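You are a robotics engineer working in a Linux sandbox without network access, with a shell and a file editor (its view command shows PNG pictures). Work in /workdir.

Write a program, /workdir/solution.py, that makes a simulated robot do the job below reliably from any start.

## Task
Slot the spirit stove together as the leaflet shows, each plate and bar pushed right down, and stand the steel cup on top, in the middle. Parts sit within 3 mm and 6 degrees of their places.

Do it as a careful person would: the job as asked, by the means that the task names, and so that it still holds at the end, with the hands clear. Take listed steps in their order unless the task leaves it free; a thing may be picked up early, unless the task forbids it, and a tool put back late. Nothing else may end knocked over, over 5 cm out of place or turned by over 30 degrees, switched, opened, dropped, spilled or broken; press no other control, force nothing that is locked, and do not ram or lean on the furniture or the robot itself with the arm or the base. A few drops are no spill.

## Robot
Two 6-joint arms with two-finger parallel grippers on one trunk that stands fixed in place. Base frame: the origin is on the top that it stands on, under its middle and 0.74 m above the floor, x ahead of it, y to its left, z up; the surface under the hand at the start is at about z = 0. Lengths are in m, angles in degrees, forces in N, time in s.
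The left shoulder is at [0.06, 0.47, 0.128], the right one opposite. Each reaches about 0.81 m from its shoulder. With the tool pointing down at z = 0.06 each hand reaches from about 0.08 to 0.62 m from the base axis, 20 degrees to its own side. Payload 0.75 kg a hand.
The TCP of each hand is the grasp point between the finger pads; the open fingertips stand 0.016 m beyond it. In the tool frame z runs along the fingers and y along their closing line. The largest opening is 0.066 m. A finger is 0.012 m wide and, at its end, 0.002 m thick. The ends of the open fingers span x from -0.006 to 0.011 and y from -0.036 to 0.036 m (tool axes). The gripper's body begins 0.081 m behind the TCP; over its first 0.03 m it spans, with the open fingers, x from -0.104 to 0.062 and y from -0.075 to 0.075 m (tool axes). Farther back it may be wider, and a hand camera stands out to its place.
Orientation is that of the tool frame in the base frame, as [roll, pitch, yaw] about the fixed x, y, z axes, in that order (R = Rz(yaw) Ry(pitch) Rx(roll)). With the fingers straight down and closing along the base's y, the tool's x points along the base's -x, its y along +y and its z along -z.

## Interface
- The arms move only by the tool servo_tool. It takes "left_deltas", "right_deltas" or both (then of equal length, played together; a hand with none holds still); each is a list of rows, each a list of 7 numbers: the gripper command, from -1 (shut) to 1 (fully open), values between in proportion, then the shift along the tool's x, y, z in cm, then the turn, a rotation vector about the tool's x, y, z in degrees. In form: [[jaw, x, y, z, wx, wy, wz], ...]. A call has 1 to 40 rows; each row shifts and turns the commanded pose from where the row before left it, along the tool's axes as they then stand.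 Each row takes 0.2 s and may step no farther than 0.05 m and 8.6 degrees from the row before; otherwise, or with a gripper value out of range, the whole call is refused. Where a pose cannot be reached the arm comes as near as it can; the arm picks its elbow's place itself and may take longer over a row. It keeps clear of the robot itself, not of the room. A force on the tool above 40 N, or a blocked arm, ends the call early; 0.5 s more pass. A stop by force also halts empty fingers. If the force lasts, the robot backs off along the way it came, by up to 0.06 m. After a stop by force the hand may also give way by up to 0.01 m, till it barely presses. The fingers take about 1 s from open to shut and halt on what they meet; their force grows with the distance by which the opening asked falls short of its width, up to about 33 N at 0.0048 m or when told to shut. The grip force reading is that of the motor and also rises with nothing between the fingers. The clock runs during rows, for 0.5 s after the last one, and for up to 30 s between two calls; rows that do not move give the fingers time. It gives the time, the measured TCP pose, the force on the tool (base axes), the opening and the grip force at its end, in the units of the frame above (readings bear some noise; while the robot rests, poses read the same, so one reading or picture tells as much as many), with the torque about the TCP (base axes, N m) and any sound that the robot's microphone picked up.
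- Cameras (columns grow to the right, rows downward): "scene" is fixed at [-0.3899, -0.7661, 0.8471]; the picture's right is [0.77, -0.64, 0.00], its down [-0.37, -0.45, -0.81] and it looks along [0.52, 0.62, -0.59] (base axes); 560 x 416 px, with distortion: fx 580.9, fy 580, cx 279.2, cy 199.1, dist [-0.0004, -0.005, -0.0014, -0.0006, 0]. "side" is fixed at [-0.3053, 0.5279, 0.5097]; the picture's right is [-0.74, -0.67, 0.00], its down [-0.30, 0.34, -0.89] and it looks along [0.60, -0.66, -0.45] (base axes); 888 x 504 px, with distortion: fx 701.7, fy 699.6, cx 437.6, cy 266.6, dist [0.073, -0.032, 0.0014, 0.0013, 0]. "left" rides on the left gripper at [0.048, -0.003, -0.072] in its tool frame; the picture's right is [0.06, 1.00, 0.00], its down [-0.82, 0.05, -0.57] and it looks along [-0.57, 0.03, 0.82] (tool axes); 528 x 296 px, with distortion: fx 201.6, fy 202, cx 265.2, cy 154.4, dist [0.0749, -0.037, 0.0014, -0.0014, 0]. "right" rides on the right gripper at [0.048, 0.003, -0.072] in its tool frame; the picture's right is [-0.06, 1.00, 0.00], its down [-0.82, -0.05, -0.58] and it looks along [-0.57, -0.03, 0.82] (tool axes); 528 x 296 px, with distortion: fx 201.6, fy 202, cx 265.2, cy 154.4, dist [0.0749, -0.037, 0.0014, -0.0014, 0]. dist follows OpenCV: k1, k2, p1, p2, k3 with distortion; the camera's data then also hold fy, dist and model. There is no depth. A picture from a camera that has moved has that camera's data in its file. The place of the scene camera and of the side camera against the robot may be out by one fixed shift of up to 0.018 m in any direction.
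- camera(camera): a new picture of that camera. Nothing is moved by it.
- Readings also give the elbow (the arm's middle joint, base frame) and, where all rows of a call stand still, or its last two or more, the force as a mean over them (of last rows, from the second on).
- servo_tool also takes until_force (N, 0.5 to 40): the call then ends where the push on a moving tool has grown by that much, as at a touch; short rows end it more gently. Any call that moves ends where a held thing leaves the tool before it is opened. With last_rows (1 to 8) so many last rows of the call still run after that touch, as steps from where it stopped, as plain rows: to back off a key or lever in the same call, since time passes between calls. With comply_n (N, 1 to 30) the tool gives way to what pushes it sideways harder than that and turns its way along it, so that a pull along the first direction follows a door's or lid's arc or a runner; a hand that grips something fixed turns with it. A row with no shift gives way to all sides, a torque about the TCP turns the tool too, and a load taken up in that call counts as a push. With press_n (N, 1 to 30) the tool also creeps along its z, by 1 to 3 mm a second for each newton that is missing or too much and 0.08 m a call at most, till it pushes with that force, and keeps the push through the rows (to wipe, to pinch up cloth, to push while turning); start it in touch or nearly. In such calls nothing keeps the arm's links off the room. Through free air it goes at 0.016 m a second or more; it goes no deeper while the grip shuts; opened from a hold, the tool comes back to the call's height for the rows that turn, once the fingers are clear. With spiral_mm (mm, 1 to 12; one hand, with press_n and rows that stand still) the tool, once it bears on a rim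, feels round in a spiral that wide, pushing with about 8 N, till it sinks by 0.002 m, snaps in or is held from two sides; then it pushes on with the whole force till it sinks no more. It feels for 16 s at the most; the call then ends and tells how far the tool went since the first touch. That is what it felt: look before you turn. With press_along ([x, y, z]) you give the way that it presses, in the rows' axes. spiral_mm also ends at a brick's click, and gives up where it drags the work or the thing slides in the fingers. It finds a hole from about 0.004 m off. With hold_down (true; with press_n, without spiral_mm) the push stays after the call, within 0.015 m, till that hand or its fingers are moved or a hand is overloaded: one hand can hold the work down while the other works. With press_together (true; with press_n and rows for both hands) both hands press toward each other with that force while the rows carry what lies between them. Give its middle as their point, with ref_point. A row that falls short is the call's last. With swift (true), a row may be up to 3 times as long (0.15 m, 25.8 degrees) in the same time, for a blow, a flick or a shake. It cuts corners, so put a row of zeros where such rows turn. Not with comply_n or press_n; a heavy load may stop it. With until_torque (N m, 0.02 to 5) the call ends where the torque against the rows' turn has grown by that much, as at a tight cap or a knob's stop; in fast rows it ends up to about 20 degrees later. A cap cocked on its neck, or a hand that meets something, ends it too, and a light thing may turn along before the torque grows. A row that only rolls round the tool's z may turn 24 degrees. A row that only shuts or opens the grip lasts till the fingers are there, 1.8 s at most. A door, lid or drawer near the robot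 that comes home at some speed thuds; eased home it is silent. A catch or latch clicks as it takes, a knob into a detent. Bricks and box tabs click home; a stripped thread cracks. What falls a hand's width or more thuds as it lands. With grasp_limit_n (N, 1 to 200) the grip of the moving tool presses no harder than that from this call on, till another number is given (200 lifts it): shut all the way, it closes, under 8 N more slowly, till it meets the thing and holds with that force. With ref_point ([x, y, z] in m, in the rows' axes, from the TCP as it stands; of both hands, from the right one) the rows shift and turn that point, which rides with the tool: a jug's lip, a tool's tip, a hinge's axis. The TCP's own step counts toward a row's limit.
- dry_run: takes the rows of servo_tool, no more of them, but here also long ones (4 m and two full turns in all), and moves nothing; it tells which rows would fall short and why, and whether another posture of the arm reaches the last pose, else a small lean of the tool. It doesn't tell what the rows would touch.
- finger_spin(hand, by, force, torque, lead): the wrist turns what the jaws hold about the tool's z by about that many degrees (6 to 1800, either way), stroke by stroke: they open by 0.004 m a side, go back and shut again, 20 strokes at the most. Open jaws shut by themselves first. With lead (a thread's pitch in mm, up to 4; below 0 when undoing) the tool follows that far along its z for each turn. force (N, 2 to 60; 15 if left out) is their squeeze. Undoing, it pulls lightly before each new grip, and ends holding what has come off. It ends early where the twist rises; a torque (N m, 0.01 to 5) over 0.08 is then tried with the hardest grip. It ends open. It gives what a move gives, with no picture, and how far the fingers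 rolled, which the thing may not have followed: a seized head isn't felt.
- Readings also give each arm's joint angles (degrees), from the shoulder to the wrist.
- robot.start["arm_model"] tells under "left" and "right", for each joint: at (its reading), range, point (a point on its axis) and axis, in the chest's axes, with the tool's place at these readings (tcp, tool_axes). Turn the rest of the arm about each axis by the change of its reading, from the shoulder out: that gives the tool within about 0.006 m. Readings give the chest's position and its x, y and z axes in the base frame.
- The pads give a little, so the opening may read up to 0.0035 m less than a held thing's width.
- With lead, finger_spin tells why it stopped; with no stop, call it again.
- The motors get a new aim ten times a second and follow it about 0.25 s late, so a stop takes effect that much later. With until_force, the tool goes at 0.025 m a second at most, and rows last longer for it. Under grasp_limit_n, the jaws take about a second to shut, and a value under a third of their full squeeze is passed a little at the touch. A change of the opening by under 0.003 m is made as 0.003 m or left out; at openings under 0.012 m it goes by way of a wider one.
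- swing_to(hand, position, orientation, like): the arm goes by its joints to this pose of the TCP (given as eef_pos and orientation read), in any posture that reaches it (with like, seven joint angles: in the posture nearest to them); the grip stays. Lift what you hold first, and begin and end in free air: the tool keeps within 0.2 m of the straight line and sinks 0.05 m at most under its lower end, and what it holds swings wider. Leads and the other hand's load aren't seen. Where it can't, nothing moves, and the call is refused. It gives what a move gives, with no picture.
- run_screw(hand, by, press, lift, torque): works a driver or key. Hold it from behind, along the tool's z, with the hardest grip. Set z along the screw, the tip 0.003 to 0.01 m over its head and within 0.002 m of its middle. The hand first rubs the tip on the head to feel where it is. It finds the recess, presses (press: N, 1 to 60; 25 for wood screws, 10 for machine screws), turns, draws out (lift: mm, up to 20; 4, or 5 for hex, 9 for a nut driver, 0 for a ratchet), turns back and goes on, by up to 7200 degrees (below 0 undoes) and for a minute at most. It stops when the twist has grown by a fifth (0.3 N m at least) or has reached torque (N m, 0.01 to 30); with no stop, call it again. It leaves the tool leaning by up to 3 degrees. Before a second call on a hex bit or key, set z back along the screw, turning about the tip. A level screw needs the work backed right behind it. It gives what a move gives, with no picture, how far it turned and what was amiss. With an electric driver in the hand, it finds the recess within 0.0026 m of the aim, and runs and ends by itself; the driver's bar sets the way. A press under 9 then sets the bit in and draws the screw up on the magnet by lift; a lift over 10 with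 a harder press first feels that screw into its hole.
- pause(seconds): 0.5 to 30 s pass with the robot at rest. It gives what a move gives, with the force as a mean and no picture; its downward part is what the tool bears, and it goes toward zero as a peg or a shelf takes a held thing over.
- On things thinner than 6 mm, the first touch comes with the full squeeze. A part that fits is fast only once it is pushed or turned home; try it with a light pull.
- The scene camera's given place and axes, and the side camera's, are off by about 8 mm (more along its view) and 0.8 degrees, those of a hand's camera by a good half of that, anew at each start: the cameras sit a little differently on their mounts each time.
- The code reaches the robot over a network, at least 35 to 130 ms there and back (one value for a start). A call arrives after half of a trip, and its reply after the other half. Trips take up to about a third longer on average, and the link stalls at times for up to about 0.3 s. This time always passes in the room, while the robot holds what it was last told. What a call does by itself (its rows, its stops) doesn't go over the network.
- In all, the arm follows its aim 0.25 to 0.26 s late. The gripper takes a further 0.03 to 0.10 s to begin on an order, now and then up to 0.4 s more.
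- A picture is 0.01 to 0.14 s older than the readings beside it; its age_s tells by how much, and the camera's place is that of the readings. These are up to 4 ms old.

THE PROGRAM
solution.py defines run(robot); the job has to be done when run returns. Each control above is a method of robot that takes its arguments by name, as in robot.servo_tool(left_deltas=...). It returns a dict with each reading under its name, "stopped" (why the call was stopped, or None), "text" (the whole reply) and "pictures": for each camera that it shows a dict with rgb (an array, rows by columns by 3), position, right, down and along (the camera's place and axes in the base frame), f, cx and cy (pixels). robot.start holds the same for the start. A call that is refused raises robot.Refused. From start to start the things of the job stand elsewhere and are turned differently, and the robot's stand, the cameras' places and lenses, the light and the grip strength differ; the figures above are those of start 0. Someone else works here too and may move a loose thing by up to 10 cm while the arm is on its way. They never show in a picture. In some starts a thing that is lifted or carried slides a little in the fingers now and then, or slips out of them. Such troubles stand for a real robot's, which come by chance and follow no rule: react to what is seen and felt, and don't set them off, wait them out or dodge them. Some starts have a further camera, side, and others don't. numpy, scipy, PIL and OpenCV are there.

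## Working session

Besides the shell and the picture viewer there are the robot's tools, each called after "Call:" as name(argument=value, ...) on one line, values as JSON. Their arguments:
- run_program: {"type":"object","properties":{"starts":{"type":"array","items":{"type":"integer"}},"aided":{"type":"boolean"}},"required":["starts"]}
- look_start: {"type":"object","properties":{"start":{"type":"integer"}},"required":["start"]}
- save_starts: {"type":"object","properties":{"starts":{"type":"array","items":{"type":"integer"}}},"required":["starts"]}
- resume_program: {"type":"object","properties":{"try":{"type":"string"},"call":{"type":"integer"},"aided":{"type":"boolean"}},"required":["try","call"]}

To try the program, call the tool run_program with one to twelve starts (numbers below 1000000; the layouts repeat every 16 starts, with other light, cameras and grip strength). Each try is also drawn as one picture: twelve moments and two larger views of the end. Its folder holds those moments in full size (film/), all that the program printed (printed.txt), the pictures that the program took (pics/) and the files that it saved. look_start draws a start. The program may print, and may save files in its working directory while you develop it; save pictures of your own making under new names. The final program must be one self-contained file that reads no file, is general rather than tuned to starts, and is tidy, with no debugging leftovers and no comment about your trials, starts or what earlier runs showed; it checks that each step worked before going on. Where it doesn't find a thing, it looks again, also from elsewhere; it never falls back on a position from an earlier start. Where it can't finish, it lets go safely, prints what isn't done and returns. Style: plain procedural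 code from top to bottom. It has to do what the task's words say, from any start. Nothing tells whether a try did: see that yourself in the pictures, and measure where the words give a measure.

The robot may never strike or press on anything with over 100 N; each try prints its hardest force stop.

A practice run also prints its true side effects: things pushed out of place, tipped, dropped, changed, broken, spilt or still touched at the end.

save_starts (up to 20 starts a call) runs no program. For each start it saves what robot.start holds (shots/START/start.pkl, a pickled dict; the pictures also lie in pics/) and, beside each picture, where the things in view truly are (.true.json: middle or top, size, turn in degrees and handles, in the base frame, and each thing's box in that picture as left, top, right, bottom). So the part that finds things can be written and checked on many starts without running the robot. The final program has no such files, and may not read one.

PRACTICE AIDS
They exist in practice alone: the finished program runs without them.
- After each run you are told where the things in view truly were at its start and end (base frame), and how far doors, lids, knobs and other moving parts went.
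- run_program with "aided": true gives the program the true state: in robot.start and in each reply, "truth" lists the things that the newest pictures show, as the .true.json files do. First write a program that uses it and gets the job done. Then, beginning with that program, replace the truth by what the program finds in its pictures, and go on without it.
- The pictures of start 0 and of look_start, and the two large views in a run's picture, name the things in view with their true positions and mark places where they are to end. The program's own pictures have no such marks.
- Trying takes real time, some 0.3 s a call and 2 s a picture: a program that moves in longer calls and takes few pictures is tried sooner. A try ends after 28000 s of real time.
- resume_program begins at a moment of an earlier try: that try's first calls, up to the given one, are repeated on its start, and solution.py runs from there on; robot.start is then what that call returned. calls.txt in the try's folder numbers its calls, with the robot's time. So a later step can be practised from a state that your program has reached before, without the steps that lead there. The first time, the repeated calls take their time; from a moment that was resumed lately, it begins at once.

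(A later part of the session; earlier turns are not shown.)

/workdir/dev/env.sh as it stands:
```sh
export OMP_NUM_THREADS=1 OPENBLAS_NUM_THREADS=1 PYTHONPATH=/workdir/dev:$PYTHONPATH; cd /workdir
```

Call:
run_program(starts=[41,48,49,50,51,52,53,54,55,56,57,58])

```text
start 41: the program ran to its end; ended at 905 s after 700 calls; force stops 0; side effects: none; picture: runs/030_start41/film.png
truly, at the start (base frame, m): stove pan middle [0.223, 0.15, 0.011], turned 0.0 degrees; side plate middle [0.25, 0.353, 0.05], turned 22.0 degrees; side plate middle [0.272, -0.189, 0.05], turned 5.0 degrees; door plate middle [0.267, -0.139, 0.05], turned 5.0 degrees; vent plate middle [0.231, 0.399, 0.05], turned 22.0 degrees; long pot bar middle [0.269, 0.307, 0.025], turned 22.0 degrees; short pot bar middle [0.263, -0.089, 0.025], turned 5.0 degrees; spirit burner middle [0.406, 0.28, 0.019], turned -14.0 degrees; flame ring middle [0.26, -0.003, 0.008], turned 106.0 degrees; steel cup middle [0.411, 0.075, 0.035], turned -10.0 degrees; plate rest middle [0.267, -0.139, 0.011], turned -85.0 degrees; stove leaflet middle [0.591, 0.088, 0.133], turned -91.0 degrees; plate rest middle [0.25, 0.353, 0.011], turned -68.0 degrees; penlight cell middle [0.215, -0.38, 0.012], turned -90.0 degrees; green flashlight middle [0.33, -0.435, 0.073], turned -81.0 degrees
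truly, at the end (base frame, m): stove pan middle [0.223, 0.151, 0.011], turned 0.0 degrees; side plate middle [0.283, 0.15, 0.044], turned -90.0 degrees; side plate middle [0.163, 0.151, 0.044], turned 89.0 degrees; door plate middle [0.223, 0.2, 0.044], turned 180.0 degrees; vent plate middle [0.222, 0.1, 0.044], turned 0.0 degrees; long pot bar middle [0.223, 0.151, 0.081], turned 0.0 degrees; short pot bar middle [0.222, 0.151, 0.081], turned 90.0 degrees; spirit burner middle [0.223, 0.151, 0.025], turned -18.0 degrees; flame ring middle [0.223, 0.151, 0.044], turned -28.0 degrees; steel cup middle [0.235, 0.149, 0.129], turned -12.0 degrees; green flashlight middle [0.33, -0.435, 0.073], turned -81.0 degrees; yellow flashlight middle [0.34, -0.525, 0.098], turned -112.0 degrees; d cell middle [0.215, -0.469, 0.022], turned -90.0 degrees; penlight cell middle [0.215, -0.42, 0.012], turned -90.0 degrees; penlight cell middle [0.215, -0.38, 0.012], turned -90.0 degrees; d cell middle [0.215, -0.529, 0.022], turned -90.0 degrees
Setback: the burner has slipped from the left hand
Setback: the flame ring is not where it was
Setback: the second side plate does not go down
The stove is put together and the cup stands on it.

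start 48: the program ran to its end; ended at 747 s after 588 calls; force stops 0; side effects: none; picture: runs/030_start48/film.png
truly, at the start (base frame, m): stove pan middle [0.25, 0.016, 0.011], turned -109.0 degrees; side plate middle [0.193, 0.217, 0.05], turned -15.0 degrees; side plate middle [0.221, -0.285, 0.05], turned 6.0 degrees; door plate middle [0.215, -0.235, 0.05], turned 6.0 degrees; vent plate middle [0.206, 0.266, 0.05], turned -15.0 degrees; long pot bar middle [0.18, 0.169, 0.025], turned -15.0 degrees; short pot bar middle [0.21, -0.185, 0.025], turned 6.0 degrees; spirit burner middle [0.483, 0.207, 0.019], turned -16.0 degrees; flame ring middle [0.394, 0.064, 0.008], turned -155.0 degrees; steel cup middle [0.448, -0.224, 0.035], turned -120.0 degrees; plate rest middle [0.215, -0.235, 0.011], turned -84.0 degrees; plate rest middle [0.193, 0.217, 0.011], turned -105.0 degrees; stove leaflet middle [0.645, -0.074, 0.133], turned -84.0 degrees; penlight cell middle [0.265, -0.48, 0.012], turned -90.0 degrees; green flashlight middle [0.38, -0.535, 0.073], turned -81.0 degrees; penlight cell middle [0.265, -0.52, 0.012], turned -90.0 degrees
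truly, at the end (base frame, m): stove pan middle [0.25, 0.016, 0.011], turned -109.0 degrees; side plate middle [0.271, 0.072, 0.044], turned -19.0 degrees; side plate middle [0.231, -0.041, 0.044], turned -19.0 degrees; door plate middle [0.299, -0.001, 0.044], turned 71.0 degrees; vent plate middle [0.204, 0.033, 0.044], turned -109.0 degrees; long pot bar middle [0.252, 0.016, 0.081], turned -109.0 degrees; short pot bar middle [0.252, 0.016, 0.081], turned -19.0 degrees; spirit burner middle [0.25, 0.016, 0.025], turned -111.0 degrees; flame ring middle [0.25, 0.016, 0.044], turned -173.0 degrees; steel cup middle [0.259, 0.004, 0.129], turned -48.0 degrees; green flashlight middle [0.38, -0.535, 0.073], turned -81.0 degrees; penlight cell middle [0.265, -0.48, 0.012], turned -90.0 degrees; penlight cell middle [0.265, -0.52, 0.012], turned -90.0 degrees; d cell middle [0.265, -0.569, 0.022], turned -90.0 degrees; battery rest middle [0.265, -0.56, 0.004], turned -90.0 degrees; yellow flashlight middle [0.39, -0.625, 0.098], turned -112.0 degrees
The stove is put together and the cup stands on it.

start 49: the program ran to its end; ended at 881 s after 670 calls; force stops 0; side effects: none; picture: runs/030_start49/film.png
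truly, at the start (base frame, m): stove pan middle [0.317, 0.141, 0.011], turned -99.0 degrees; side plate middle [0.243, 0.351, 0.05], turned 28.0 degrees; side plate middle [0.274, -0.146, 0.05], turned -13.0 degrees; door plate middle [0.285, -0.097, 0.05], turned -13.0 degrees; vent plate middle [0.22, 0.395, 0.05], turned 28.0 degrees; long pot bar middle [0.267, 0.307, 0.025], turned 28.0 degrees; short pot bar middle [0.296, -0.048, 0.025], turned -13.0 degrees; spirit burner middle [0.4, 0.342, 0.019], turned -72.0 degrees; flame ring middle [0.458, 0.12, 0.008], turned -33.0 degrees; steel cup middle [0.463, -0.011, 0.035], turned -4.0 degrees; plate rest middle [0.285, -0.097, 0.011], turned -103.0 degrees; plate rest middle [0.243, 0.351, 0.011], turned -62.0 degrees; stove leaflet middle [0.643, 0.119, 0.133], turned -92.0 degrees; penlight cell middle [0.265, -0.33, 0.012], turned -90.0 degrees; penlight cell middle [0.265, -0.37, 0.012], turned -90.0 degrees; green flashlight middle [0.38, -0.385, 0.073], turned -81.0 degrees
truly, at the end (base frame, m): stove pan middle [0.305, 0.076, 0.011], turned -97.0 degrees; side plate middle [0.313, 0.135, 0.044], turned -7.0 degrees; side plate middle [0.299, 0.016, 0.044], turned -7.0 degrees; door plate middle [0.256, 0.081, 0.044], turned 83.0 degrees; vent plate middle [0.356, 0.07, 0.044], turned -97.0 degrees; long pot bar middle [0.306, 0.075, 0.081], turned 83.0 degrees; short pot bar middle [0.306, 0.075, 0.081], turned -7.0 degrees; spirit burner middle [0.305, 0.076, 0.025], turned -107.0 degrees; flame ring middle [0.305, 0.076, 0.044], turned -46.0 degrees; steel cup middle [0.319, 0.078, 0.129], turned 11.0 degrees; yellow flashlight middle [0.39, -0.475, 0.098], turned -112.0 degrees; green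 flashlight middle [0.38, -0.385, 0.073], turned -81.0 degrees; d cell middle [0.265, -0.419, 0.022], turned -90.0 degrees; d cell middle [0.265, -0.479, 0.022], turned -90.0 degrees; penlight cell middle [0.265, -0.37, 0.012], turned -90.0 degrees; battery rest middle [0.265, -0.41, 0.004], turned -90.0 degrees
Setback: the long bar has slipped from the left hand
Setback: the long bar has slipped from the left hand
The stove is put together and the cup stands on it.

start 50: the program ran to its end; ended at 794 s after 674 calls; force stops 0; side effects: none; picture: runs/030_start50/film.png
truly, at the start (base frame, m): stove pan middle [0.229, 0.006, 0.011], turned 119.0 degrees; side plate middle [0.386, 0.224, 0.05], turned -5.0 degrees; side plate middle [0.307, -0.31, 0.05], turned 19.0 degrees; door plate middle [0.291, -0.263, 0.05], turned 19.0 degrees; vent plate middle [0.391, 0.274, 0.05], turned -5.0 degrees; long pot bar middle [0.382, 0.174, 0.025], turned -5.0 degrees; short pot bar middle [0.274, -0.216, 0.025], turned 19.0 degrees; spirit burner middle [0.176, 0.262, 0.019], turned -69.0 degrees; flame ring middle [0.376, 0.063, 0.008], turned 96.0 degrees; steel cup middle [0.415, -0.121, 0.035], turned -6.0 degrees; plate rest middle [0.291, -0.263, 0.011], turned -71.0 degrees; plate rest middle [0.386, 0.224, 0.011], turned -95.0 degrees; stove leaflet middle [0.634, 0.011, 0.133], turned -95.0 degrees; penlight cell middle [0.265, -0.48, 0.012], turned -90.0 degrees; green flashlight middle [0.38, -0.535, 0.073], turned -81.0 degrees; penlight cell middle [0.265, -0.52, 0.012], turned -90.0 degrees
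truly, at the end (base frame, m): stove pan middle [0.23, 0.006, 0.011], turned 119.0 degrees; side plate middle [0.201, 0.059, 0.044], turned -151.0 degrees; side plate middle [0.259, -0.046, 0.044], turned 29.0 degrees; door plate middle [0.186, -0.017, 0.044], turned 119.0 degrees; vent plate middle [0.274, 0.031, 0.044], turned -61.0 degrees; long pot bar middle [0.23, 0.007, 0.081], turned -61.0 degrees; short pot bar middle [0.23, 0.007, 0.081], turned 29.0 degrees; spirit burner middle [0.23, 0.006, 0.025], turned -72.0 degrees; flame ring middle [0.231, 0.005, 0.044], turned 78.0 degrees; steel cup middle [0.243, 0.013, 0.129], turned 25.0 degrees; green flashlight middle [0.38, -0.535, 0.073], turned -81.0 degrees; penlight cell middle [0.265, -0.48, 0.012], turned -90.0 degrees; penlight cell middle [0.265, -0.52, 0.012], turned -90.0 degrees; d cell middle [0.265, -0.569, 0.022], turned -90.0 degrees; battery rest middle [0.265, -0.56, 0.004], turned -90.0 degrees; yellow flashlight middle [0.39, -0.625, 0.098], turned -112.0 degrees
Setback: the second side plate does not go down
The stove is put together and the cup stands on it.

start 51: the program ran to its end; ended at 739 s after 596 calls; force stops 0; side effects: none; picture: runs/030_start51/film.png
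truly, at the start (base frame, m): stove pan middle [0.192, 0.216, 0.011], turned 84.0 degrees; side plate middle [0.269, 0.438, 0.05], turned 7.0 degrees; side plate middle [0.259, -0.022, 0.05], turned 30.0 degrees; door plate middle [0.234, 0.022, 0.05], turned 30.0 degrees; vent plate middle [0.263, 0.487, 0.05], turned 7.0 degrees; long pot bar middle [0.275, 0.388, 0.025], turned 7.0 degrees; short pot bar middle [0.21, 0.065, 0.025], turned 30.0 degrees; spirit burner middle [0.352, 0.311, 0.019], turned 84.0 degrees; flame ring middle [0.337, 0.214, 0.008], turned -117.0 degrees; steel cup middle [0.4, 0.111, 0.035], turned -162.0 degrees; yellow flashlight middle [0.34, -0.425, 0.098], turned -112.0 degrees; green flashlight middle [0.33, -0.335, 0.073], turned -81.0 degrees; flashlight leaflet middle [0.559, -0.625, 0.133], turned -90.0 degrees; d cell middle [0.215, -0.429, 0.022], turned -90.0 degrees; d cell middle [0.215, -0.369, 0.022], turned -90.0 degrees; battery rest middle [0.215, -0.36, 0.004], turned -90.0 degrees
truly, at the end (base frame, m): stove pan middle [0.192, 0.216, 0.011], turned 84.0 degrees; side plate middle [0.199, 0.276, 0.044], turned -6.0 degrees; side plate middle [0.186, 0.156, 0.044], turned -6.0 degrees; door plate middle [0.143, 0.221, 0.044], turned 84.0 degrees; vent plate middle [0.242, 0.211, 0.044], turned -96.0 degrees; long pot bar middle [0.192, 0.216, 0.081], turned -96.0 degrees; short pot bar middle [0.192, 0.215, 0.081], turned 174.0 degrees; spirit burner middle [0.192, 0.216, 0.025], turned 47.0 degrees; flame ring middle [0.193, 0.216, 0.044], turned -141.0 degrees; steel cup middle [0.185, 0.205, 0.129], turned -125.0 degrees; yellow flashlight middle [0.34, -0.425, 0.098], turned -112.0 degrees; green flashlight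 middle [0.33, -0.335, 0.073], turned -81.0 degrees; d cell middle [0.215, -0.429, 0.022], turned -90.0 degrees; d cell middle [0.215, -0.369, 0.022], turned -90.0 degrees; plate rest middle [0.269, 0.438, 0.011], turned -83.0 degrees; battery rest middle [0.215, -0.36, 0.004], turned -90.0 degrees
Setback: the flame ring has slipped from the left hand
The stove is put together and the cup stands on it.

start 52: the program ran to its end; ended at 710 s after 583 calls; force stops 0; side effects: none; picture: runs/030_start52/film.png
truly, at the start (base frame, m): stove pan middle [0.234, 0.063, 0.011], turned 85.0 degrees; side plate middle [0.174, 0.314, 0.05], turned 6.0 degrees; side plate middle [0.21, -0.174, 0.05], turned -5.0 degrees; door plate middle [0.213, -0.124, 0.05], turned -5.0 degrees; vent plate middle [0.169, 0.363, 0.05], turned 6.0 degrees; long pot bar middle [0.179, 0.264, 0.025], turned 6.0 degrees; short pot bar middle [0.217, -0.074, 0.025], turned -5.0 degrees; spirit burner middle [0.351, 0.395, 0.019], turned -177.0 degrees; flame ring middle [0.37, 0.216, 0.008], turned 143.0 degrees; steel cup middle [0.404, 0.024, 0.035], turned -80.0 degrees; plate rest middle [0.213, -0.124, 0.011], turned -95.0 degrees; stove leaflet middle [0.584, 0.088, 0.133], turned -90.0 degrees; plate rest middle [0.174, 0.314, 0.011], turned -84.0 degrees; penlight cell middle [0.215, -0.38, 0.012], turned -90.0 degrees
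truly, at the end (base frame, m): stove pan middle [0.234, 0.063, 0.011], turned 85.0 degrees; side plate middle [0.24, 0.123, 0.044], turned -5.0 degrees; side plate middle [0.23, 0.003, 0.044], turned -5.0 degrees; door plate middle [0.185, 0.067, 0.044], turned 85.0 degrees; vent plate middle [0.284, 0.058, 0.044], turned -95.0 degrees; long pot bar middle [0.235, 0.062, 0.081], turned -94.0 degrees; short pot bar middle [0.235, 0.062, 0.081], turned 175.0 degrees; spirit burner middle [0.234, 0.063, 0.025], turned 134.0 degrees; flame ring middle [0.234, 0.063, 0.044], turned 125.0 degrees; steel cup middle [0.242, 0.05, 0.129], turned -60.0 degrees; green flashlight middle [0.33, -0.435, 0.073], turned -81.0 degrees; yellow flashlight middle [0.34, -0.525, 0.098], turned -112.0 degrees; d cell middle [0.215, -0.469, 0.022], turned -90.0 degrees; penlight cell middle [0.215, -0.42, 0.012], turned -90.0 degrees; d cell middle [0.215, -0.529, 0.022], turned -90.0 degrees; penlight cell middle [0.215, -0.38, 0.012], turned -90.0 degrees
The stove is put together and the cup stands on it.

start 53: the program ran to its end; ended at 721 s after 595 calls; force stops 0; side effects: none; picture: runs/030_start53/film.png
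truly, at the start (base frame, m): stove pan middle [0.202, 0.011, 0.011], turned -83.0 degrees; side plate middle [0.239, 0.226, 0.05], turned 9.0 degrees; side plate middle [0.28, -0.262, 0.05], turned 1.0 degrees; door plate middle [0.279, -0.212, 0.05], turned 1.0 degrees; vent plate middle [0.231, 0.275, 0.05], turned 9.0 degrees; long pot bar middle [0.246, 0.176, 0.025], turned 9.0 degrees; short pot bar middle [0.278, -0.162, 0.025], turned 1.0 degrees; spirit burner middle [0.451, 0.179, 0.019], turned 166.0 degrees; flame ring middle [0.368, 0.073, 0.008], turned -159.0 degrees; steel cup middle [0.424, -0.179, 0.035], turned 65.0 degrees; plate rest middle [0.279, -0.212, 0.011], turned -89.0 degrees; plate rest middle [0.239, 0.226, 0.011], turned -81.0 degrees; stove leaflet middle [0.656, 0.094, 0.133], turned -90.0 degrees; penlight cell middle [0.265, -0.48, 0.012], turned -90.0 degrees; green flashlight middle [0.38, -0.535, 0.073], turned -81.0 degrees; penlight cell middle [0.265, -0.52, 0.012], turned -90.0 degrees
truly, at the end (base frame, m): stove pan middle [0.202, 0.011, 0.011], turned -83.0 degrees; side plate middle [0.195, 0.071, 0.044], turned 7.0 degrees; side plate middle [0.21, -0.048, 0.044], turned 7.0 degrees; door plate middle [0.153, 0.006, 0.044], turned 97.0 degrees; vent plate middle [0.252, 0.018, 0.044], turned -83.0 degrees; long pot bar middle [0.203, 0.012, 0.081], turned -83.0 degrees; short pot bar middle [0.202, 0.012, 0.081], turned 7.0 degrees; spirit burner middle [0.202, 0.012, 0.025], turned 129.0 degrees; flame ring middle [0.203, 0.011, 0.044], turned 178.0 degrees; steel cup middle [0.199, 0.025, 0.129], turned 108.0 degrees; green flashlight middle [0.38, -0.535, 0.073], turned -81.0 degrees; penlight cell middle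 [0.265, -0.48, 0.012], turned -90.0 degrees; penlight cell middle [0.265, -0.52, 0.012], turned -90.0 degrees; d cell middle [0.265, -0.569, 0.022], turned -90.0 degrees; battery rest middle [0.265, -0.56, 0.004], turned -90.0 degrees; yellow flashlight middle [0.39, -0.625, 0.098], turned -112.0 degrees
The stove is put together and the cup stands on it.

start 54: the program ran to its end; ended at 861 s after 691 calls; force stops 0; side effects: none; picture: runs/030_start54/film.png
truly, at the start (base frame, m): stove pan middle [0.172, 0.201, 0.011], turned 149.0 degrees; side plate middle [0.325, 0.421, 0.05], turned -22.0 degrees; side plate middle [0.258, -0.075, 0.05], turned 4.0 degrees; door plate middle [0.255, -0.025, 0.05], turned 4.0 degrees; vent plate middle [0.344, 0.467, 0.05], turned -22.0 degrees; long pot bar middle [0.307, 0.375, 0.025], turned -22.0 degrees; short pot bar middle [0.252, 0.025, 0.025], turned 4.0 degrees; spirit burner middle [0.382, 0.276, 0.019], turned -21.0 degrees; flame ring middle [0.384, -0.115, 0.008], turned 4.0 degrees; steel cup middle [0.383, 0.074, 0.035], turned -76.0 degrees; plate rest middle [0.255, -0.025, 0.011], turned -86.0 degrees; plate rest middle [0.325, 0.421, 0.011], turned -112.0 degrees; stove leaflet middle [0.593, 0.211, 0.133], turned -88.0 degrees; penlight cell middle [0.215, -0.28, 0.012], turned -90.0 degrees; green flashlight middle [0.33, -0.335, 0.073], turned -81.0 degrees; penlight cell middle [0.215, -0.32, 0.012], turned -90.0 degrees
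truly, at the end (base frame, m): stove pan middle [0.172, 0.203, 0.011], turned 150.0 degrees; side plate middle [0.12, 0.233, 0.044], turned -120.0 degrees; side plate middle [0.224, 0.173, 0.044], turned 60.0 degrees; door plate middle [0.148, 0.16, 0.044], turned -30.0 degrees; vent plate middle [0.197, 0.247, 0.044], turned -30.0 degrees; long pot bar middle [0.173, 0.204, 0.081], turned -30.0 degrees; short pot bar middle [0.172, 0.204, 0.081], turned -120.0 degrees; spirit burner middle [0.173, 0.203, 0.025], turned -53.0 degrees; flame ring middle [0.172, 0.203, 0.044], turned -25.0 degrees; steel cup middle [0.173, 0.189, 0.129], turned -87.0 degrees; yellow flashlight middle [0.34, -0.425, 0.098], turned -112.0 degrees; green flashlight middle [0.33, -0.335, 0.073], turned -81.0 degrees; d cell middle [0.215, -0.429, 0.022], turned -90.0 degrees; d cell middle [0.215, -0.369, 0.022], turned -90.0 degrees; plate rest middle [0.325, 0.421, 0.011], turned -112.0 degrees; battery rest middle [0.215, -0.36, 0.004], turned -90.0 degrees
Setback: the second side plate does not go down
Setback: the second side plate does not go down
The stove is put together and the cup stands on it.

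start 55: the program ran to its end; ended at 741 s after 567 calls; force stops 0; side effects: none; picture: runs/030_start55/film.png
truly, at the start (base frame, m): stove pan middle [0.173, 0.013, 0.011], turned 153.0 degrees; side plate middle [0.272, 0.216, 0.05], turned 26.0 degrees; side plate middle [0.285, -0.287, 0.05], turned -3.0 degrees; door plate middle [0.288, -0.237, 0.05], turned -3.0 degrees; vent plate middle [0.25, 0.261, 0.05], turned 26.0 degrees; long pot bar middle [0.294, 0.172, 0.025], turned 26.0 degrees; short pot bar middle [0.29, -0.187, 0.025], turned -3.0 degrees; spirit burner middle [0.362, 0.01, 0.019], turned -23.0 degrees; flame ring middle [0.512, 0.172, 0.008], turned -85.0 degrees; steel cup middle [0.442, -0.102, 0.035], turned -56.0 degrees; plate rest middle [0.272, 0.216, 0.011], turned -64.0 degrees; plate rest middle [0.288, -0.237, 0.011], turned -93.0 degrees; stove leaflet middle [0.636, -0.098, 0.133], turned -93.0 degrees; penlight cell middle [0.265, -0.48, 0.012], turned -90.0 degrees; green flashlight middle [0.38, -0.535, 0.073], turned -81.0 degrees; penlight cell middle [0.265, -0.52, 0.012], turned -90.0 degrees
truly, at the end (base frame, m): stove pan middle [0.173, 0.013, 0.011], turned 153.0 degrees; side plate middle [0.12, 0.042, 0.044], turned -117.0 degrees; side plate middle [0.226, -0.013, 0.044], turned 63.0 degrees; door plate middle [0.15, -0.03, 0.044], turned 153.0 degrees; vent plate middle [0.196, 0.059, 0.044], turned -27.0 degrees; long pot bar middle [0.173, 0.015, 0.081], turned -27.0 degrees; short pot bar middle [0.173, 0.015, 0.081], turned 63.0 degrees; spirit burner middle [0.173, 0.014, 0.025], turned -37.0 degrees; flame ring middle [0.174, 0.014, 0.044], turned -128.0 degrees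; steel cup middle [0.186, 0.008, 0.129], turned -25.0 degrees; green flashlight middle [0.38, -0.535, 0.073], turned -81.0 degrees; penlight cell middle [0.265, -0.48, 0.012], turned -90.0 degrees; penlight cell middle [0.265, -0.52, 0.012], turned -90.0 degrees; d cell middle [0.265, -0.569, 0.022], turned -90.0 degrees; battery rest middle [0.265, -0.56, 0.004], turned -90.0 degrees; yellow flashlight middle [0.39, -0.625, 0.098], turned -112.0 degrees
The stove is put together and the cup stands on it.

start 56: the program ran to its end; ended at 813 s after 694 calls; force stops 0; side effects: none; picture: runs/030_start56/film.png
truly, at the start (base frame, m): stove pan middle [0.321, -0.025, 0.011], turned 2.0 degrees; side plate middle [0.218, 0.224, 0.05], turned -15.0 degrees; side plate middle [0.274, -0.254, 0.05], turned 0.0 degrees; door plate middle [0.274, -0.204, 0.05], turned 0.0 degrees; vent plate middle [0.232, 0.272, 0.05], turned -15.0 degrees; long pot bar middle [0.205, 0.176, 0.025], turned -15.0 degrees; short pot bar middle [0.274, -0.154, 0.025], turned 0.0 degrees; spirit burner middle [0.372, 0.108, 0.019], turned 85.0 degrees; flame ring middle [0.435, 0.283, 0.008], turned -42.0 degrees; steel cup middle [0.427, -0.202, 0.035], turned 21.0 degrees; plate rest middle [0.218, 0.224, 0.011], turned -105.0 degrees; plate rest middle [0.274, -0.204, 0.011], turned -90.0 degrees; stove leaflet middle [0.651, 0.041, 0.133], turned -95.0 degrees; penlight cell middle [0.265, -0.48, 0.012], turned -90.0 degrees
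truly, at the end (base frame, m): stove pan middle [0.321, -0.025, 0.011], turned 2.0 degrees; side plate middle [0.261, -0.026, 0.044], turned -88.0 degrees; side plate middle [0.381, -0.022, 0.044], turned 92.0 degrees; door plate middle [0.323, -0.075, 0.044], turned 2.0 degrees; vent plate middle [0.32, 0.025, 0.044], turned 2.0 degrees; long pot bar middle [0.321, -0.024, 0.081], turned -178.0 degrees; short pot bar middle [0.321, -0.024, 0.081], turned 92.0 degrees; spirit burner middle [0.322, -0.026, 0.025], turned -157.0 degrees; flame ring middle [0.323, -0.027, 0.044], turned -67.0 degrees; steel cup middle [0.324, -0.011, 0.129], turned 75.0 degrees; green flashlight middle [0.38, -0.535, 0.073], turned -81.0 degrees; penlight cell middle [0.265, -0.48, 0.012], turned -90.0 degrees; penlight cell middle [0.265, -0.52, 0.012], turned -90.0 degrees; d cell middle [0.265, -0.569, 0.022], turned -90.0 degrees; battery rest middle [0.265, -0.56, 0.004], turned -90.0 degrees; yellow flashlight middle [0.39, -0.625, 0.098], turned -112.0 degrees
Setback: the burner is not where it was
Setback: the first side plate does not go down
Setback: the vent plate does not go down
The stove is put together and the cup stands on it.

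start 57: the program ran to its end; ended at 878 s after 678 calls; force stops 0; side effects: none; picture: runs/030_start57/film.png
truly, at the start (base frame, m): stove pan middle [0.223, 0.15, 0.011], turned 0.0 degrees; side plate middle [0.25, 0.353, 0.05], turned 22.0 degrees; side plate middle [0.272, -0.188, 0.05], turned 5.0 degrees; door plate middle [0.267, -0.139, 0.05], turned 5.0 degrees; vent plate middle [0.231, 0.399, 0.05], turned 22.0 degrees; long pot bar middle [0.269, 0.307, 0.025], turned 22.0 degrees; short pot bar middle [0.263, -0.089, 0.025], turned 5.0 degrees; spirit burner middle [0.405, 0.28, 0.019], turned -14.0 degrees; flame ring middle [0.26, -0.003, 0.008], turned 106.0 degrees; steel cup middle [0.411, 0.075, 0.035], turned -10.0 degrees; plate rest middle [0.267, -0.139, 0.011], turned -85.0 degrees; plate rest middle [0.25, 0.353, 0.011], turned -68.0 degrees; stove leaflet middle [0.591, 0.088, 0.133], turned -91.0 degrees; penlight cell middle [0.215, -0.38, 0.012], turned -90.0 degrees; green flashlight middle [0.33, -0.435, 0.073], turned -81.0 degrees; penlight cell middle [0.215, -0.42, 0.012], turned -90.0 degrees
truly, at the end (base frame, m): stove pan middle [0.223, 0.15, 0.011], turned 0.0 degrees; side plate middle [0.283, 0.152, 0.044], turned -90.0 degrees; side plate middle [0.163, 0.151, 0.044], turned 90.0 degrees; door plate middle [0.223, 0.202, 0.044], turned 0.0 degrees; vent plate middle [0.224, 0.102, 0.044], turned 0.0 degrees; long pot bar middle [0.223, 0.152, 0.081], turned 0.0 degrees; short pot bar middle [0.224, 0.152, 0.081], turned 90.0 degrees; spirit burner middle [0.222, 0.15, 0.025], turned 0.0 degrees; flame ring middle [0.223, 0.151, 0.044], turned 104.0 degrees; steel cup middle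 [0.235, 0.145, 0.129], turned -34.0 degrees; green flashlight middle [0.33, -0.435, 0.073], turned -81.0 degrees; yellow flashlight middle [0.34, -0.525, 0.098], turned -112.0 degrees; d cell middle [0.215, -0.469, 0.022], turned -90.0 degrees; penlight cell middle [0.215, -0.42, 0.012], turned -90.0 degrees; d cell middle [0.215, -0.529, 0.022], turned -90.0 degrees; penlight cell middle [0.215, -0.38, 0.012], turned -90.0 degrees
Setback: the short bar does not go down
Setback: the cup has slipped from the left hand
The stove is put together and the cup stands on it.

start 58: the program ran to its end; ended at 757 s after 597 calls; force stops 0; side effects: none; picture: runs/030_start58/film.png
truly, at the start (base frame, m): stove pan middle [0.239, 0.132, 0.011], turned -91.0 degrees; side plate middle [0.211, 0.322, 0.05], turned -6.0 degrees; side plate middle [0.313, -0.158, 0.05], turned 23.0 degrees; door plate middle [0.293, -0.112, 0.05], turned 23.0 degrees; vent plate middle [0.216, 0.372, 0.05], turned -6.0 degrees; long pot bar middle [0.206, 0.272, 0.025], turned -6.0 degrees; short pot bar middle [0.273, -0.066, 0.025], turned 23.0 degrees; spirit burner middle [0.454, 0.284, 0.019], turned 52.0 degrees; flame ring middle [0.403, 0.166, 0.008], turned 41.0 degrees; steel cup middle [0.458, 0.018, 0.035], turned -65.0 degrees; plate rest middle [0.293, -0.112, 0.011], turned -67.0 degrees; plate rest middle [0.211, 0.322, 0.011], turned -96.0 degrees; stove leaflet middle [0.639, 0.239, 0.133], turned -89.0 degrees; penlight cell middle [0.265, -0.33, 0.012], turned -90.0 degrees; penlight cell middle [0.265, -0.37, 0.012], turned -90.0 degrees; green flashlight middle [0.38, -0.385, 0.073], turned -81.0 degrees
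truly, at the end (base frame, m): stove pan middle [0.239, 0.132, 0.011], turned -91.0 degrees; side plate middle [0.24, 0.192, 0.044], turned 0.0 degrees; side plate middle [0.238, 0.072, 0.044], turned 180.0 degrees; door plate middle [0.188, 0.132, 0.044], turned 89.0 degrees; vent plate middle [0.289, 0.132, 0.044], turned -91.0 degrees; long pot bar middle [0.239, 0.132, 0.081], turned -91.0 degrees; short pot bar middle [0.239, 0.131, 0.081], turned 180.0 degrees; spirit burner middle [0.239, 0.132, 0.025], turned 156.0 degrees; flame ring middle [0.239, 0.133, 0.044], turned 22.0 degrees; steel cup middle [0.246, 0.12, 0.129], turned -60.0 degrees; yellow flashlight middle [0.39, -0.475, 0.098], turned -112.0 degrees; green flashlight middle [0.38, -0.385, 0.073], turned -81.0 degrees; d cell middle [0.265, -0.419, 0.022], turned -90.0 degrees; d cell middle [0.265, -0.479, 0.022], turned -90.0 degrees; penlight cell middle [0.265, -0.37, 0.012], turned -90.0 degrees; battery rest middle [0.265, -0.41, 0.004], turned -90.0 degrees
The stove is put together and the cup stands on it.
```

```bash
cd /workdir; . dev/env.sh; ls runs | tail -20; wc -l src/*.py; cat dev/build.sh
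```

```text
028_start46
028_start47
029_start120
029_start121
029_start122
029_start123
029_start124
029_start125
030_start41
030_start48
030_start49
030_start50
030_start51
030_start52
030_start53
030_start54
030_start55
030_start56
030_start57
030_start58
  242 src/a_geometry.py
  190 src/b_belief.py
  475 src/c_vision.py
  300 src/d_motion.py
  198 src/e_plan.py
  511 src/f_job.py
 1916 total
#!/bin/bash
cd /workdir; cat src/[a-f]_*.py > solution.py
[ -n "$1" ] && cat dev/hook.py >> solution.py
[ -n "$1" ] && [ "$1" != dev ] && cat dev/$1.py >> solution.py
python3 -m py_compile solution.py && rm -rf __pycache__; wc -l solution.py
```

```bash
cd /workdir; ls runs/030_start49; cat runs/030_start49/printed.txt; head -c 9000 runs/030_start49/log.txt
```

```text
calls.txt
film
film.png
log.txt
pics
printed.txt
rec.pkl
solution.py
Setback: the long bar has slipped from the left hand
Setback: the long bar has slipped from the left hand
The stove is put together and the cup stands on it.
  1    4.0   travel right q [ 10. -32. 108.   0.  95.   0.] at [ 268.5 -435.3  287.9] err [-2.1 -2.3 -1.3]
  2    7.1   travel left q [-63.3 -15.7  93.1  -5.6 105.3 -64.6] at [160.3 229.2 296.2] err [ 0.3 -0.8 -3.8]
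  5    9.7   travel left q [-55.4 -11.5  88.8  -2.5 104.3 -56. ] at [213.2 229.1 298.7] err [-1.8 -0.9 -1.3]
  8   12.4   travel left q [-48.1  -5.6  82.6   0.  103.  -48.1] at [274.8 229.3 299.8] err [-0.2 -0.7 -0.2]
 11   15.1   travel left q [-42.8   0.4  75.9   4.1  99.3 -42. ] at [339.2 231.4 299.6] err [-0.8  1.4 -0.4]
 14   18.8   travel left q [-10. -32. 108.   0.  95.   0.] at [270.2 432.6 291.2] err [-0.4 -0.2  2. ]
 15   21.8   travel right q [ 69.3  -1.8  78.5   5.8 105.3  70.8] at [ 161.9 -148.7  295.8] err [ 1.9  1.3 -4.2]
 18   24.5   travel right q [ 62.7   1.9  73.9   2.8 105.6  63.4] at [ 214.4 -150.1  300.7] err [-0.6 -0.1  0.7]
 21   27.2   travel right q [ 56.1   7.3  66.9  -0.  105.8  56.1] at [ 274.9 -150.2  299.6] err [-0.1 -0.2 -0.4]
 24   29.9   travel right q [ 51.   13.2  58.9  -4.8 104.1  49.7] at [ 338.7 -150.7  297.8] err [-1.3 -0.7 -2.2]
 26   30.9 > survey
 26   30.9     fit right/pan share 0.60 len 2592 tw [ -1.8  -1.2  -2.2   0.8  11.4 -18.6] chi 1
 26   30.9     fit left/pan share 0.49 len 2481 tw [ 1.9 -2.3 -3.6  0.5  1.  -1.4] chi 2
 26   30.9     fit left/pan share 0.45 len 1973 tw [ 2.1 -0.6  2.8 -1.   0.3 -6.1] chi 2
 26   30.9     fit left/pan share 0.49 len 1429 tw [  1.2  -3.   -3.4  -5.5   1.6 -11. ] chi 3
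 26   30.9     fit right/pan share 0.11 len 2905 tw [-3.9 -6.3  1.6 -5.   1.5  5. ] chi 7
 26   30.9     fit right/pan share 0.58 len 1644 tw [ -1.7  -1.6  -2.1   0.9   9.6 -15.9] chi 2
 26   30.9 detect pan True [308.7 135.9  -7.8]
 26   30.9     fit left/first rack share 0.48 len 1845 tw [-0.5  2.3  3.6 -3.3 -0.8 -1.1] chi 1
 26   30.9     fit left/first rack share 0.53 len 2241 tw [ 0.   2.5  3.4 11.8  1.6 -2.3] chi 1
 26   30.9     fit left/first rack share 0.36 len 2223 tw [-0.4  1.6 -3.1  0.  -0.5 -2. ] chi 1
 26   30.9     fit left/first rack share 0.47 len 2115 tw [-0.   2.6 -2.3 -6.4  0.5 -3.8] chi 1
 26   30.9     fit left/first rack share 0.60 len 1527 tw [-0.4  3.   3.6 12.8 -0.5  0.2] chi 2
 26   30.9     fit left/first rack share 0.37 len 2165 tw [ 0.1  0.1  2.6 -1.3 -0.8 -1.2] chi 0
 26   30.9 detect first rack True [244.  353.8  28. ]
 26   30.9     fit right/second rack share 0.61 len 2720 tw [ 0.4 -0.   0.4  3.4  1.2  4.7] chi 3
 26   30.9     fit right/second rack share 0.54 len 2430 tw [ 0.4 -0.1  0.5 -3.6  1.   4.6] chi 3
 26   30.9     fit right/second rack share 0.53 len 2054 tw [ 0.4  0.1  0.7 -5.8  1.3  2.9] chi 1
 26   30.9     fit right/second rack share 0.38 len 2211 tw [ 0.5  0.   0.7 -4.9  1.7  3.8] chi 2
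 26   30.9     fit right/second rack share 0.47 len 2526 tw [ 0.4 -0.2  0.2 -0.1  0.6  4.2] chi 3
 26   30.9     fit right/second rack share 0.56 len 1728 tw [0.5 0.3 0.4 1.8 1.8 5.1] chi 3
 26   30.9 detect second rack True [ 284.1 -100.5  168.4]
 26   30.9     fit left/burner share 0.62 len 451 tw [ 0.1 -0.1 -0.   3.   1.7  0.2] chi 0
 26   30.9     fit left/burner share 0.53 len 566 tw [ 0.2 -0.2 -0.   3.   5.8  0.9] chi 0
 26   30.9     fit left/burner share 0.58 len 383 tw [ 0.  -0.1  0.   2.1  3.8 -0.2] chi 0
 26   30.9     fit left/burner share 0.56 len 341 tw [-0.  -0.1 -0.   0.7  2.3 -0.4] chi 0
 26   30.9     fit right/burner share 0.29 len 512 tw [ 0.1  0.  -0.   8.7 -4.9 -0.4] chi 0
 26   30.9     fit right/burner share 0.25 len 365 tw [-0.  -0.  -0.  -6.5 11.2  0.1] chi 0
 26   30.9 detect burner True [400.8 346.1   0. ]
 26   30.9     fit left/flame ring share 0.71 len 258 tw [ 0.   0.   0.   0.   1.1 -0.5] chi 0
 26   30.9     fit right/flame ring share 0.67 len 254 tw [-0.1 -0.   0.  -0.3  0.7 -1. ] chi 0
 26   30.9     fit left/flame ring share 0.64 len 192 tw [-0.   0.1 -0.   1.9 -0.  -0.5] chi 0
 26   30.9     fit left/flame ring share 0.61 len 179 tw [-0.  -0.  -0.   1.2  0.3  0.4] chi 0
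 26   30.9     fit left/flame ring share 0.69 len 137 tw [-0.   0.   0.  -0.3  0.5  0. ] chi 0
 26   30.9     fit left/flame ring share 0.17 len 249 tw [ 0.  -0.   0.   2.7 -1.6  0.1] chi 0
 26   30.9 detect flame ring True [458.6 124.4   0. ]
 26   30.9     fit left/cup share 0.70 len 247 tw [ 0.3  0.3 -0.  -1.3 -1.1 -0.7] chi 1
 26   30.9     fit right/cup share 0.42 len 284 tw [ 0.2 -0.2 -0.   0.4 -3.9 -1.6] chi 0
 26   30.9     fit right/cup share 0.25 len 225 tw [-0.2 -0.1 -0.  -1.4 -0.2  0.8] chi 0
 26   30.9     fit right/cup share 0.54 len 170 tw [ 0.3 -0.3 -0.   0.6 -2.4  2.1] chi 1
 26   30.9     fit right/cup share 0.34 len 240 tw [ 0.   0.   0.   5.3 -6.  -0.7] chi 0
 26   30.9     fit right/cup share 0.33 len 258 tw [ 0.  -0.  -0.   0.5  2.8  0. ] chi 0
 26   30.9 detect cup True [457.1  -8.1   0. ]
 26   30.9 > go_and_watch pan 55
 29   45.2     fit right/pan share 0.67 len 3378 tw [-0.4 -0.7 -0.   3.8  4.  10.3] chi 10
 29   45.2 > go_and_watch pan 35
 32   50.5     fit right/pan share 0.22 len 4042 tw [-0.2  0.6  2.8 -5.1  2.1  0.4] chi 46
 32   50.5     fit right/pan share 0.68 len 2965 tw [ 0.3 -0.1  1.3 -0.1  2.3  0.8] chi 1
 32   50.5     fit right/pan share 0.22 len 4041 tw [ 0.   0.  -4.6  5.1  7.1  0.9] chi 1
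 32   50.5     fit right/pan share 0.27 len 3932 tw [  0.1  -1.    7.2   2.3 -17.6   0.3] chi 3
 32   50.5 detect pan True [300.5  88.6 175.4]
 32   50.5 > go_and_watch second rack 60
 35   57.1     fit right/second rack share 0.67 len 3710 tw [ 0.2  0.1 -0.  -2.  -3.4  3. ] chi 12
 35   57.1 > go_and_watch cup 70
 38   62.4     fit right/cup share 0.70 len 358 tw [ -0.4  -0.2 -27.9 -13.6   9.4  -0.7] chi 5
 39   66.7   travel right q [ 10. -32. 108.   0.  95.   0.] at [ 272.1 -427.1  296.1] err [-3.4 -2.1  1.2]
 39   66.7 > go_and_watch pan 55
 42   72.2     fit left/pan share 0.64 len 3659 tw [ 0.5 -0.2 -0.8 -2.2 -2.5  3.8] chi 4
 42   72.2 > go_and_watch pan 35
 45   77.9     fit left/pan share 0.64 len 3982 tw [-0.3  0.3  0.1 -1.5 -1.4 -0.6] chi 1
 45   77.9 > go_and_watch first rack 60
 48   83.4     fit left/first rack share 0.60 len 3509 tw [-0.4 -0.3  0.2  4.1  0.3  0.3] chi 7
 48   83.4     fit left/pan share 0.26 len 1122 tw [ 0.3 -0.7 -1.  -1.1 13.8  0.1] chi 61
 48   83.4     fit left/first rack share 0.50 len 1709 tw [-0.2  0.   0.   0.2 -1.5  1.2] chi 1
 48   83.4     fit left/second rack share 0.65 len 955 tw [ 0.2  0.1 -0.   0.5  1.1  0.6] chi 0
 48   83.4     fit left/burner share 0.60 len 337 tw [-0.1 -2.1  0.   4.4  1.1 -5. ] chi 2
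 48   83.4     fit left/flame ring share 0.61 len 178 tw [-0.  -0.1  0.   0.5 -0.3  0.6] chi 0
 48   83.4     fit left/pan share 0.17 len 1986 tw [ 0.   0.1 -0.2  0.1  0.3  0.7] chi 0
 48   83.4     fit left/first rack share 0.54 len 2236 tw [-0.1 -0.   0.  -0.5 -0.3  0.4] chi 0
 48   83.4     fit left/second rack share 0.63 len 1664 tw [ 0.2 -0.  -0.   1.4  0.6  0.3] chi 1
 48   83.4     fit left/burner share 0.58 len 377 tw [ 0.  -0.   0.  -0.2  0.4 -0. ] chi 0
 48   83.4     fit left/flame ring share 0.64 len 191 tw [-0.   0.   0.  -0.  -0.  -0.1] chi 0
 48   83.4     fit left/pan share 0.22 len 2338 tw [-1.5  0.7 -1.3  3.  17.2  3.8] chi 239
 48   83.4     fit left/first rack share 0.61 len 1536 tw [-0.1 -0.   0.1 -0.2 -0.4  0.9] chi 1
 48   83.4     fit left/second rack share 0.67 len 1167 tw [ 0.3 -0.1  0.1  0.9  0.   0.6] chi 1
 48   83.4     fit left/burner share 0.62 len 449 tw [ 0.1 -0.1  0.   0.1  0.7  0.2] chi 0
 48   83.4     fit left/flame ring share 0.69 len 137 tw [ 0.  -0.   0.   0.1  0.5 -0.1] chi 0
 48   83.4     fit left/pan share 0.31 len 663 tw [-0.2  0.  -0.4  0.2 -1.6 -0.7] chi 2
 48   83.4     fit left/second rack share 0.64 len 42 tw [-0.  -0.1  0.   1.8  0.1 -0.2] chi 1
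 48   83.4     fit left/burner share 0.53 len 565 tw [ 0.1 -0.1  0.  -0.3  1.1  0.4] chi 0
 48   83.4     fit left/flame ring share 0.71 len 257 tw [ 0.1  0.   0.  -0.2  1.  -0.5] chi 0
 48   83.4     fit left/cup share 0.74 len 241 tw [ 0.5  1.2  0.  -0.7  2.1 -2.3] chi 6
 48   83.4     fit right/pan share 0.18 len 515 tw [ 0.1  0.1 -0.1 -1.3  0.9 -0.3] chi 0
 48   83.4     fit right/first rack share 0.69 len 364 tw [ 0.3 -0.2 -0.2  2.   1.3  3.9] chi 2
 48   83.4     fit right/second rack share 0.56 len 1727 tw [-0.2 -0.1 -0.1  0.7 -0.8  0.6] chi 0
 48   83.4     fit right/cup share 0.80 len 156 tw [-1.4  1.5  0.   1.   4.3 -1.5] chi 7
 48   83.4     fit right/pan share 0.20 len 1450 tw [-0.4  0.2 -0.5 -2.4 -2.9  2.3] chi 5
 48   83.4     fit right/first rack share 0.77 len 434 tw [ 0.2 -0.2 -0.1  2.1  0.1  2.5] chi 1
 48   83.4     fit right/second rack share 0.53 len 2069 tw [-0.1 -0.   0.1  0.6  0.2  0.5] chi 0
 48   83.4     fit right/cup share 0.79 len 112 tw [-1.3  1.6  0.   0.9  2.3 -1.1] chi 6
 48   83.4     fit right/pan share 0.18 len 2650 tw [-0.1  0.  -0.7 -1.8 -1.4 -0.2] chi 4
 48   83.4     fit right/first rack share 0.89 len 106 tw [ 1.5 -0.1  0.1 -0.2  5.3 -2.2] chi 1
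 48   83.4     fit right/second rack share 0.60 len 2726 tw [-0.3 -0.1 -0.   1.   0.2 -
```

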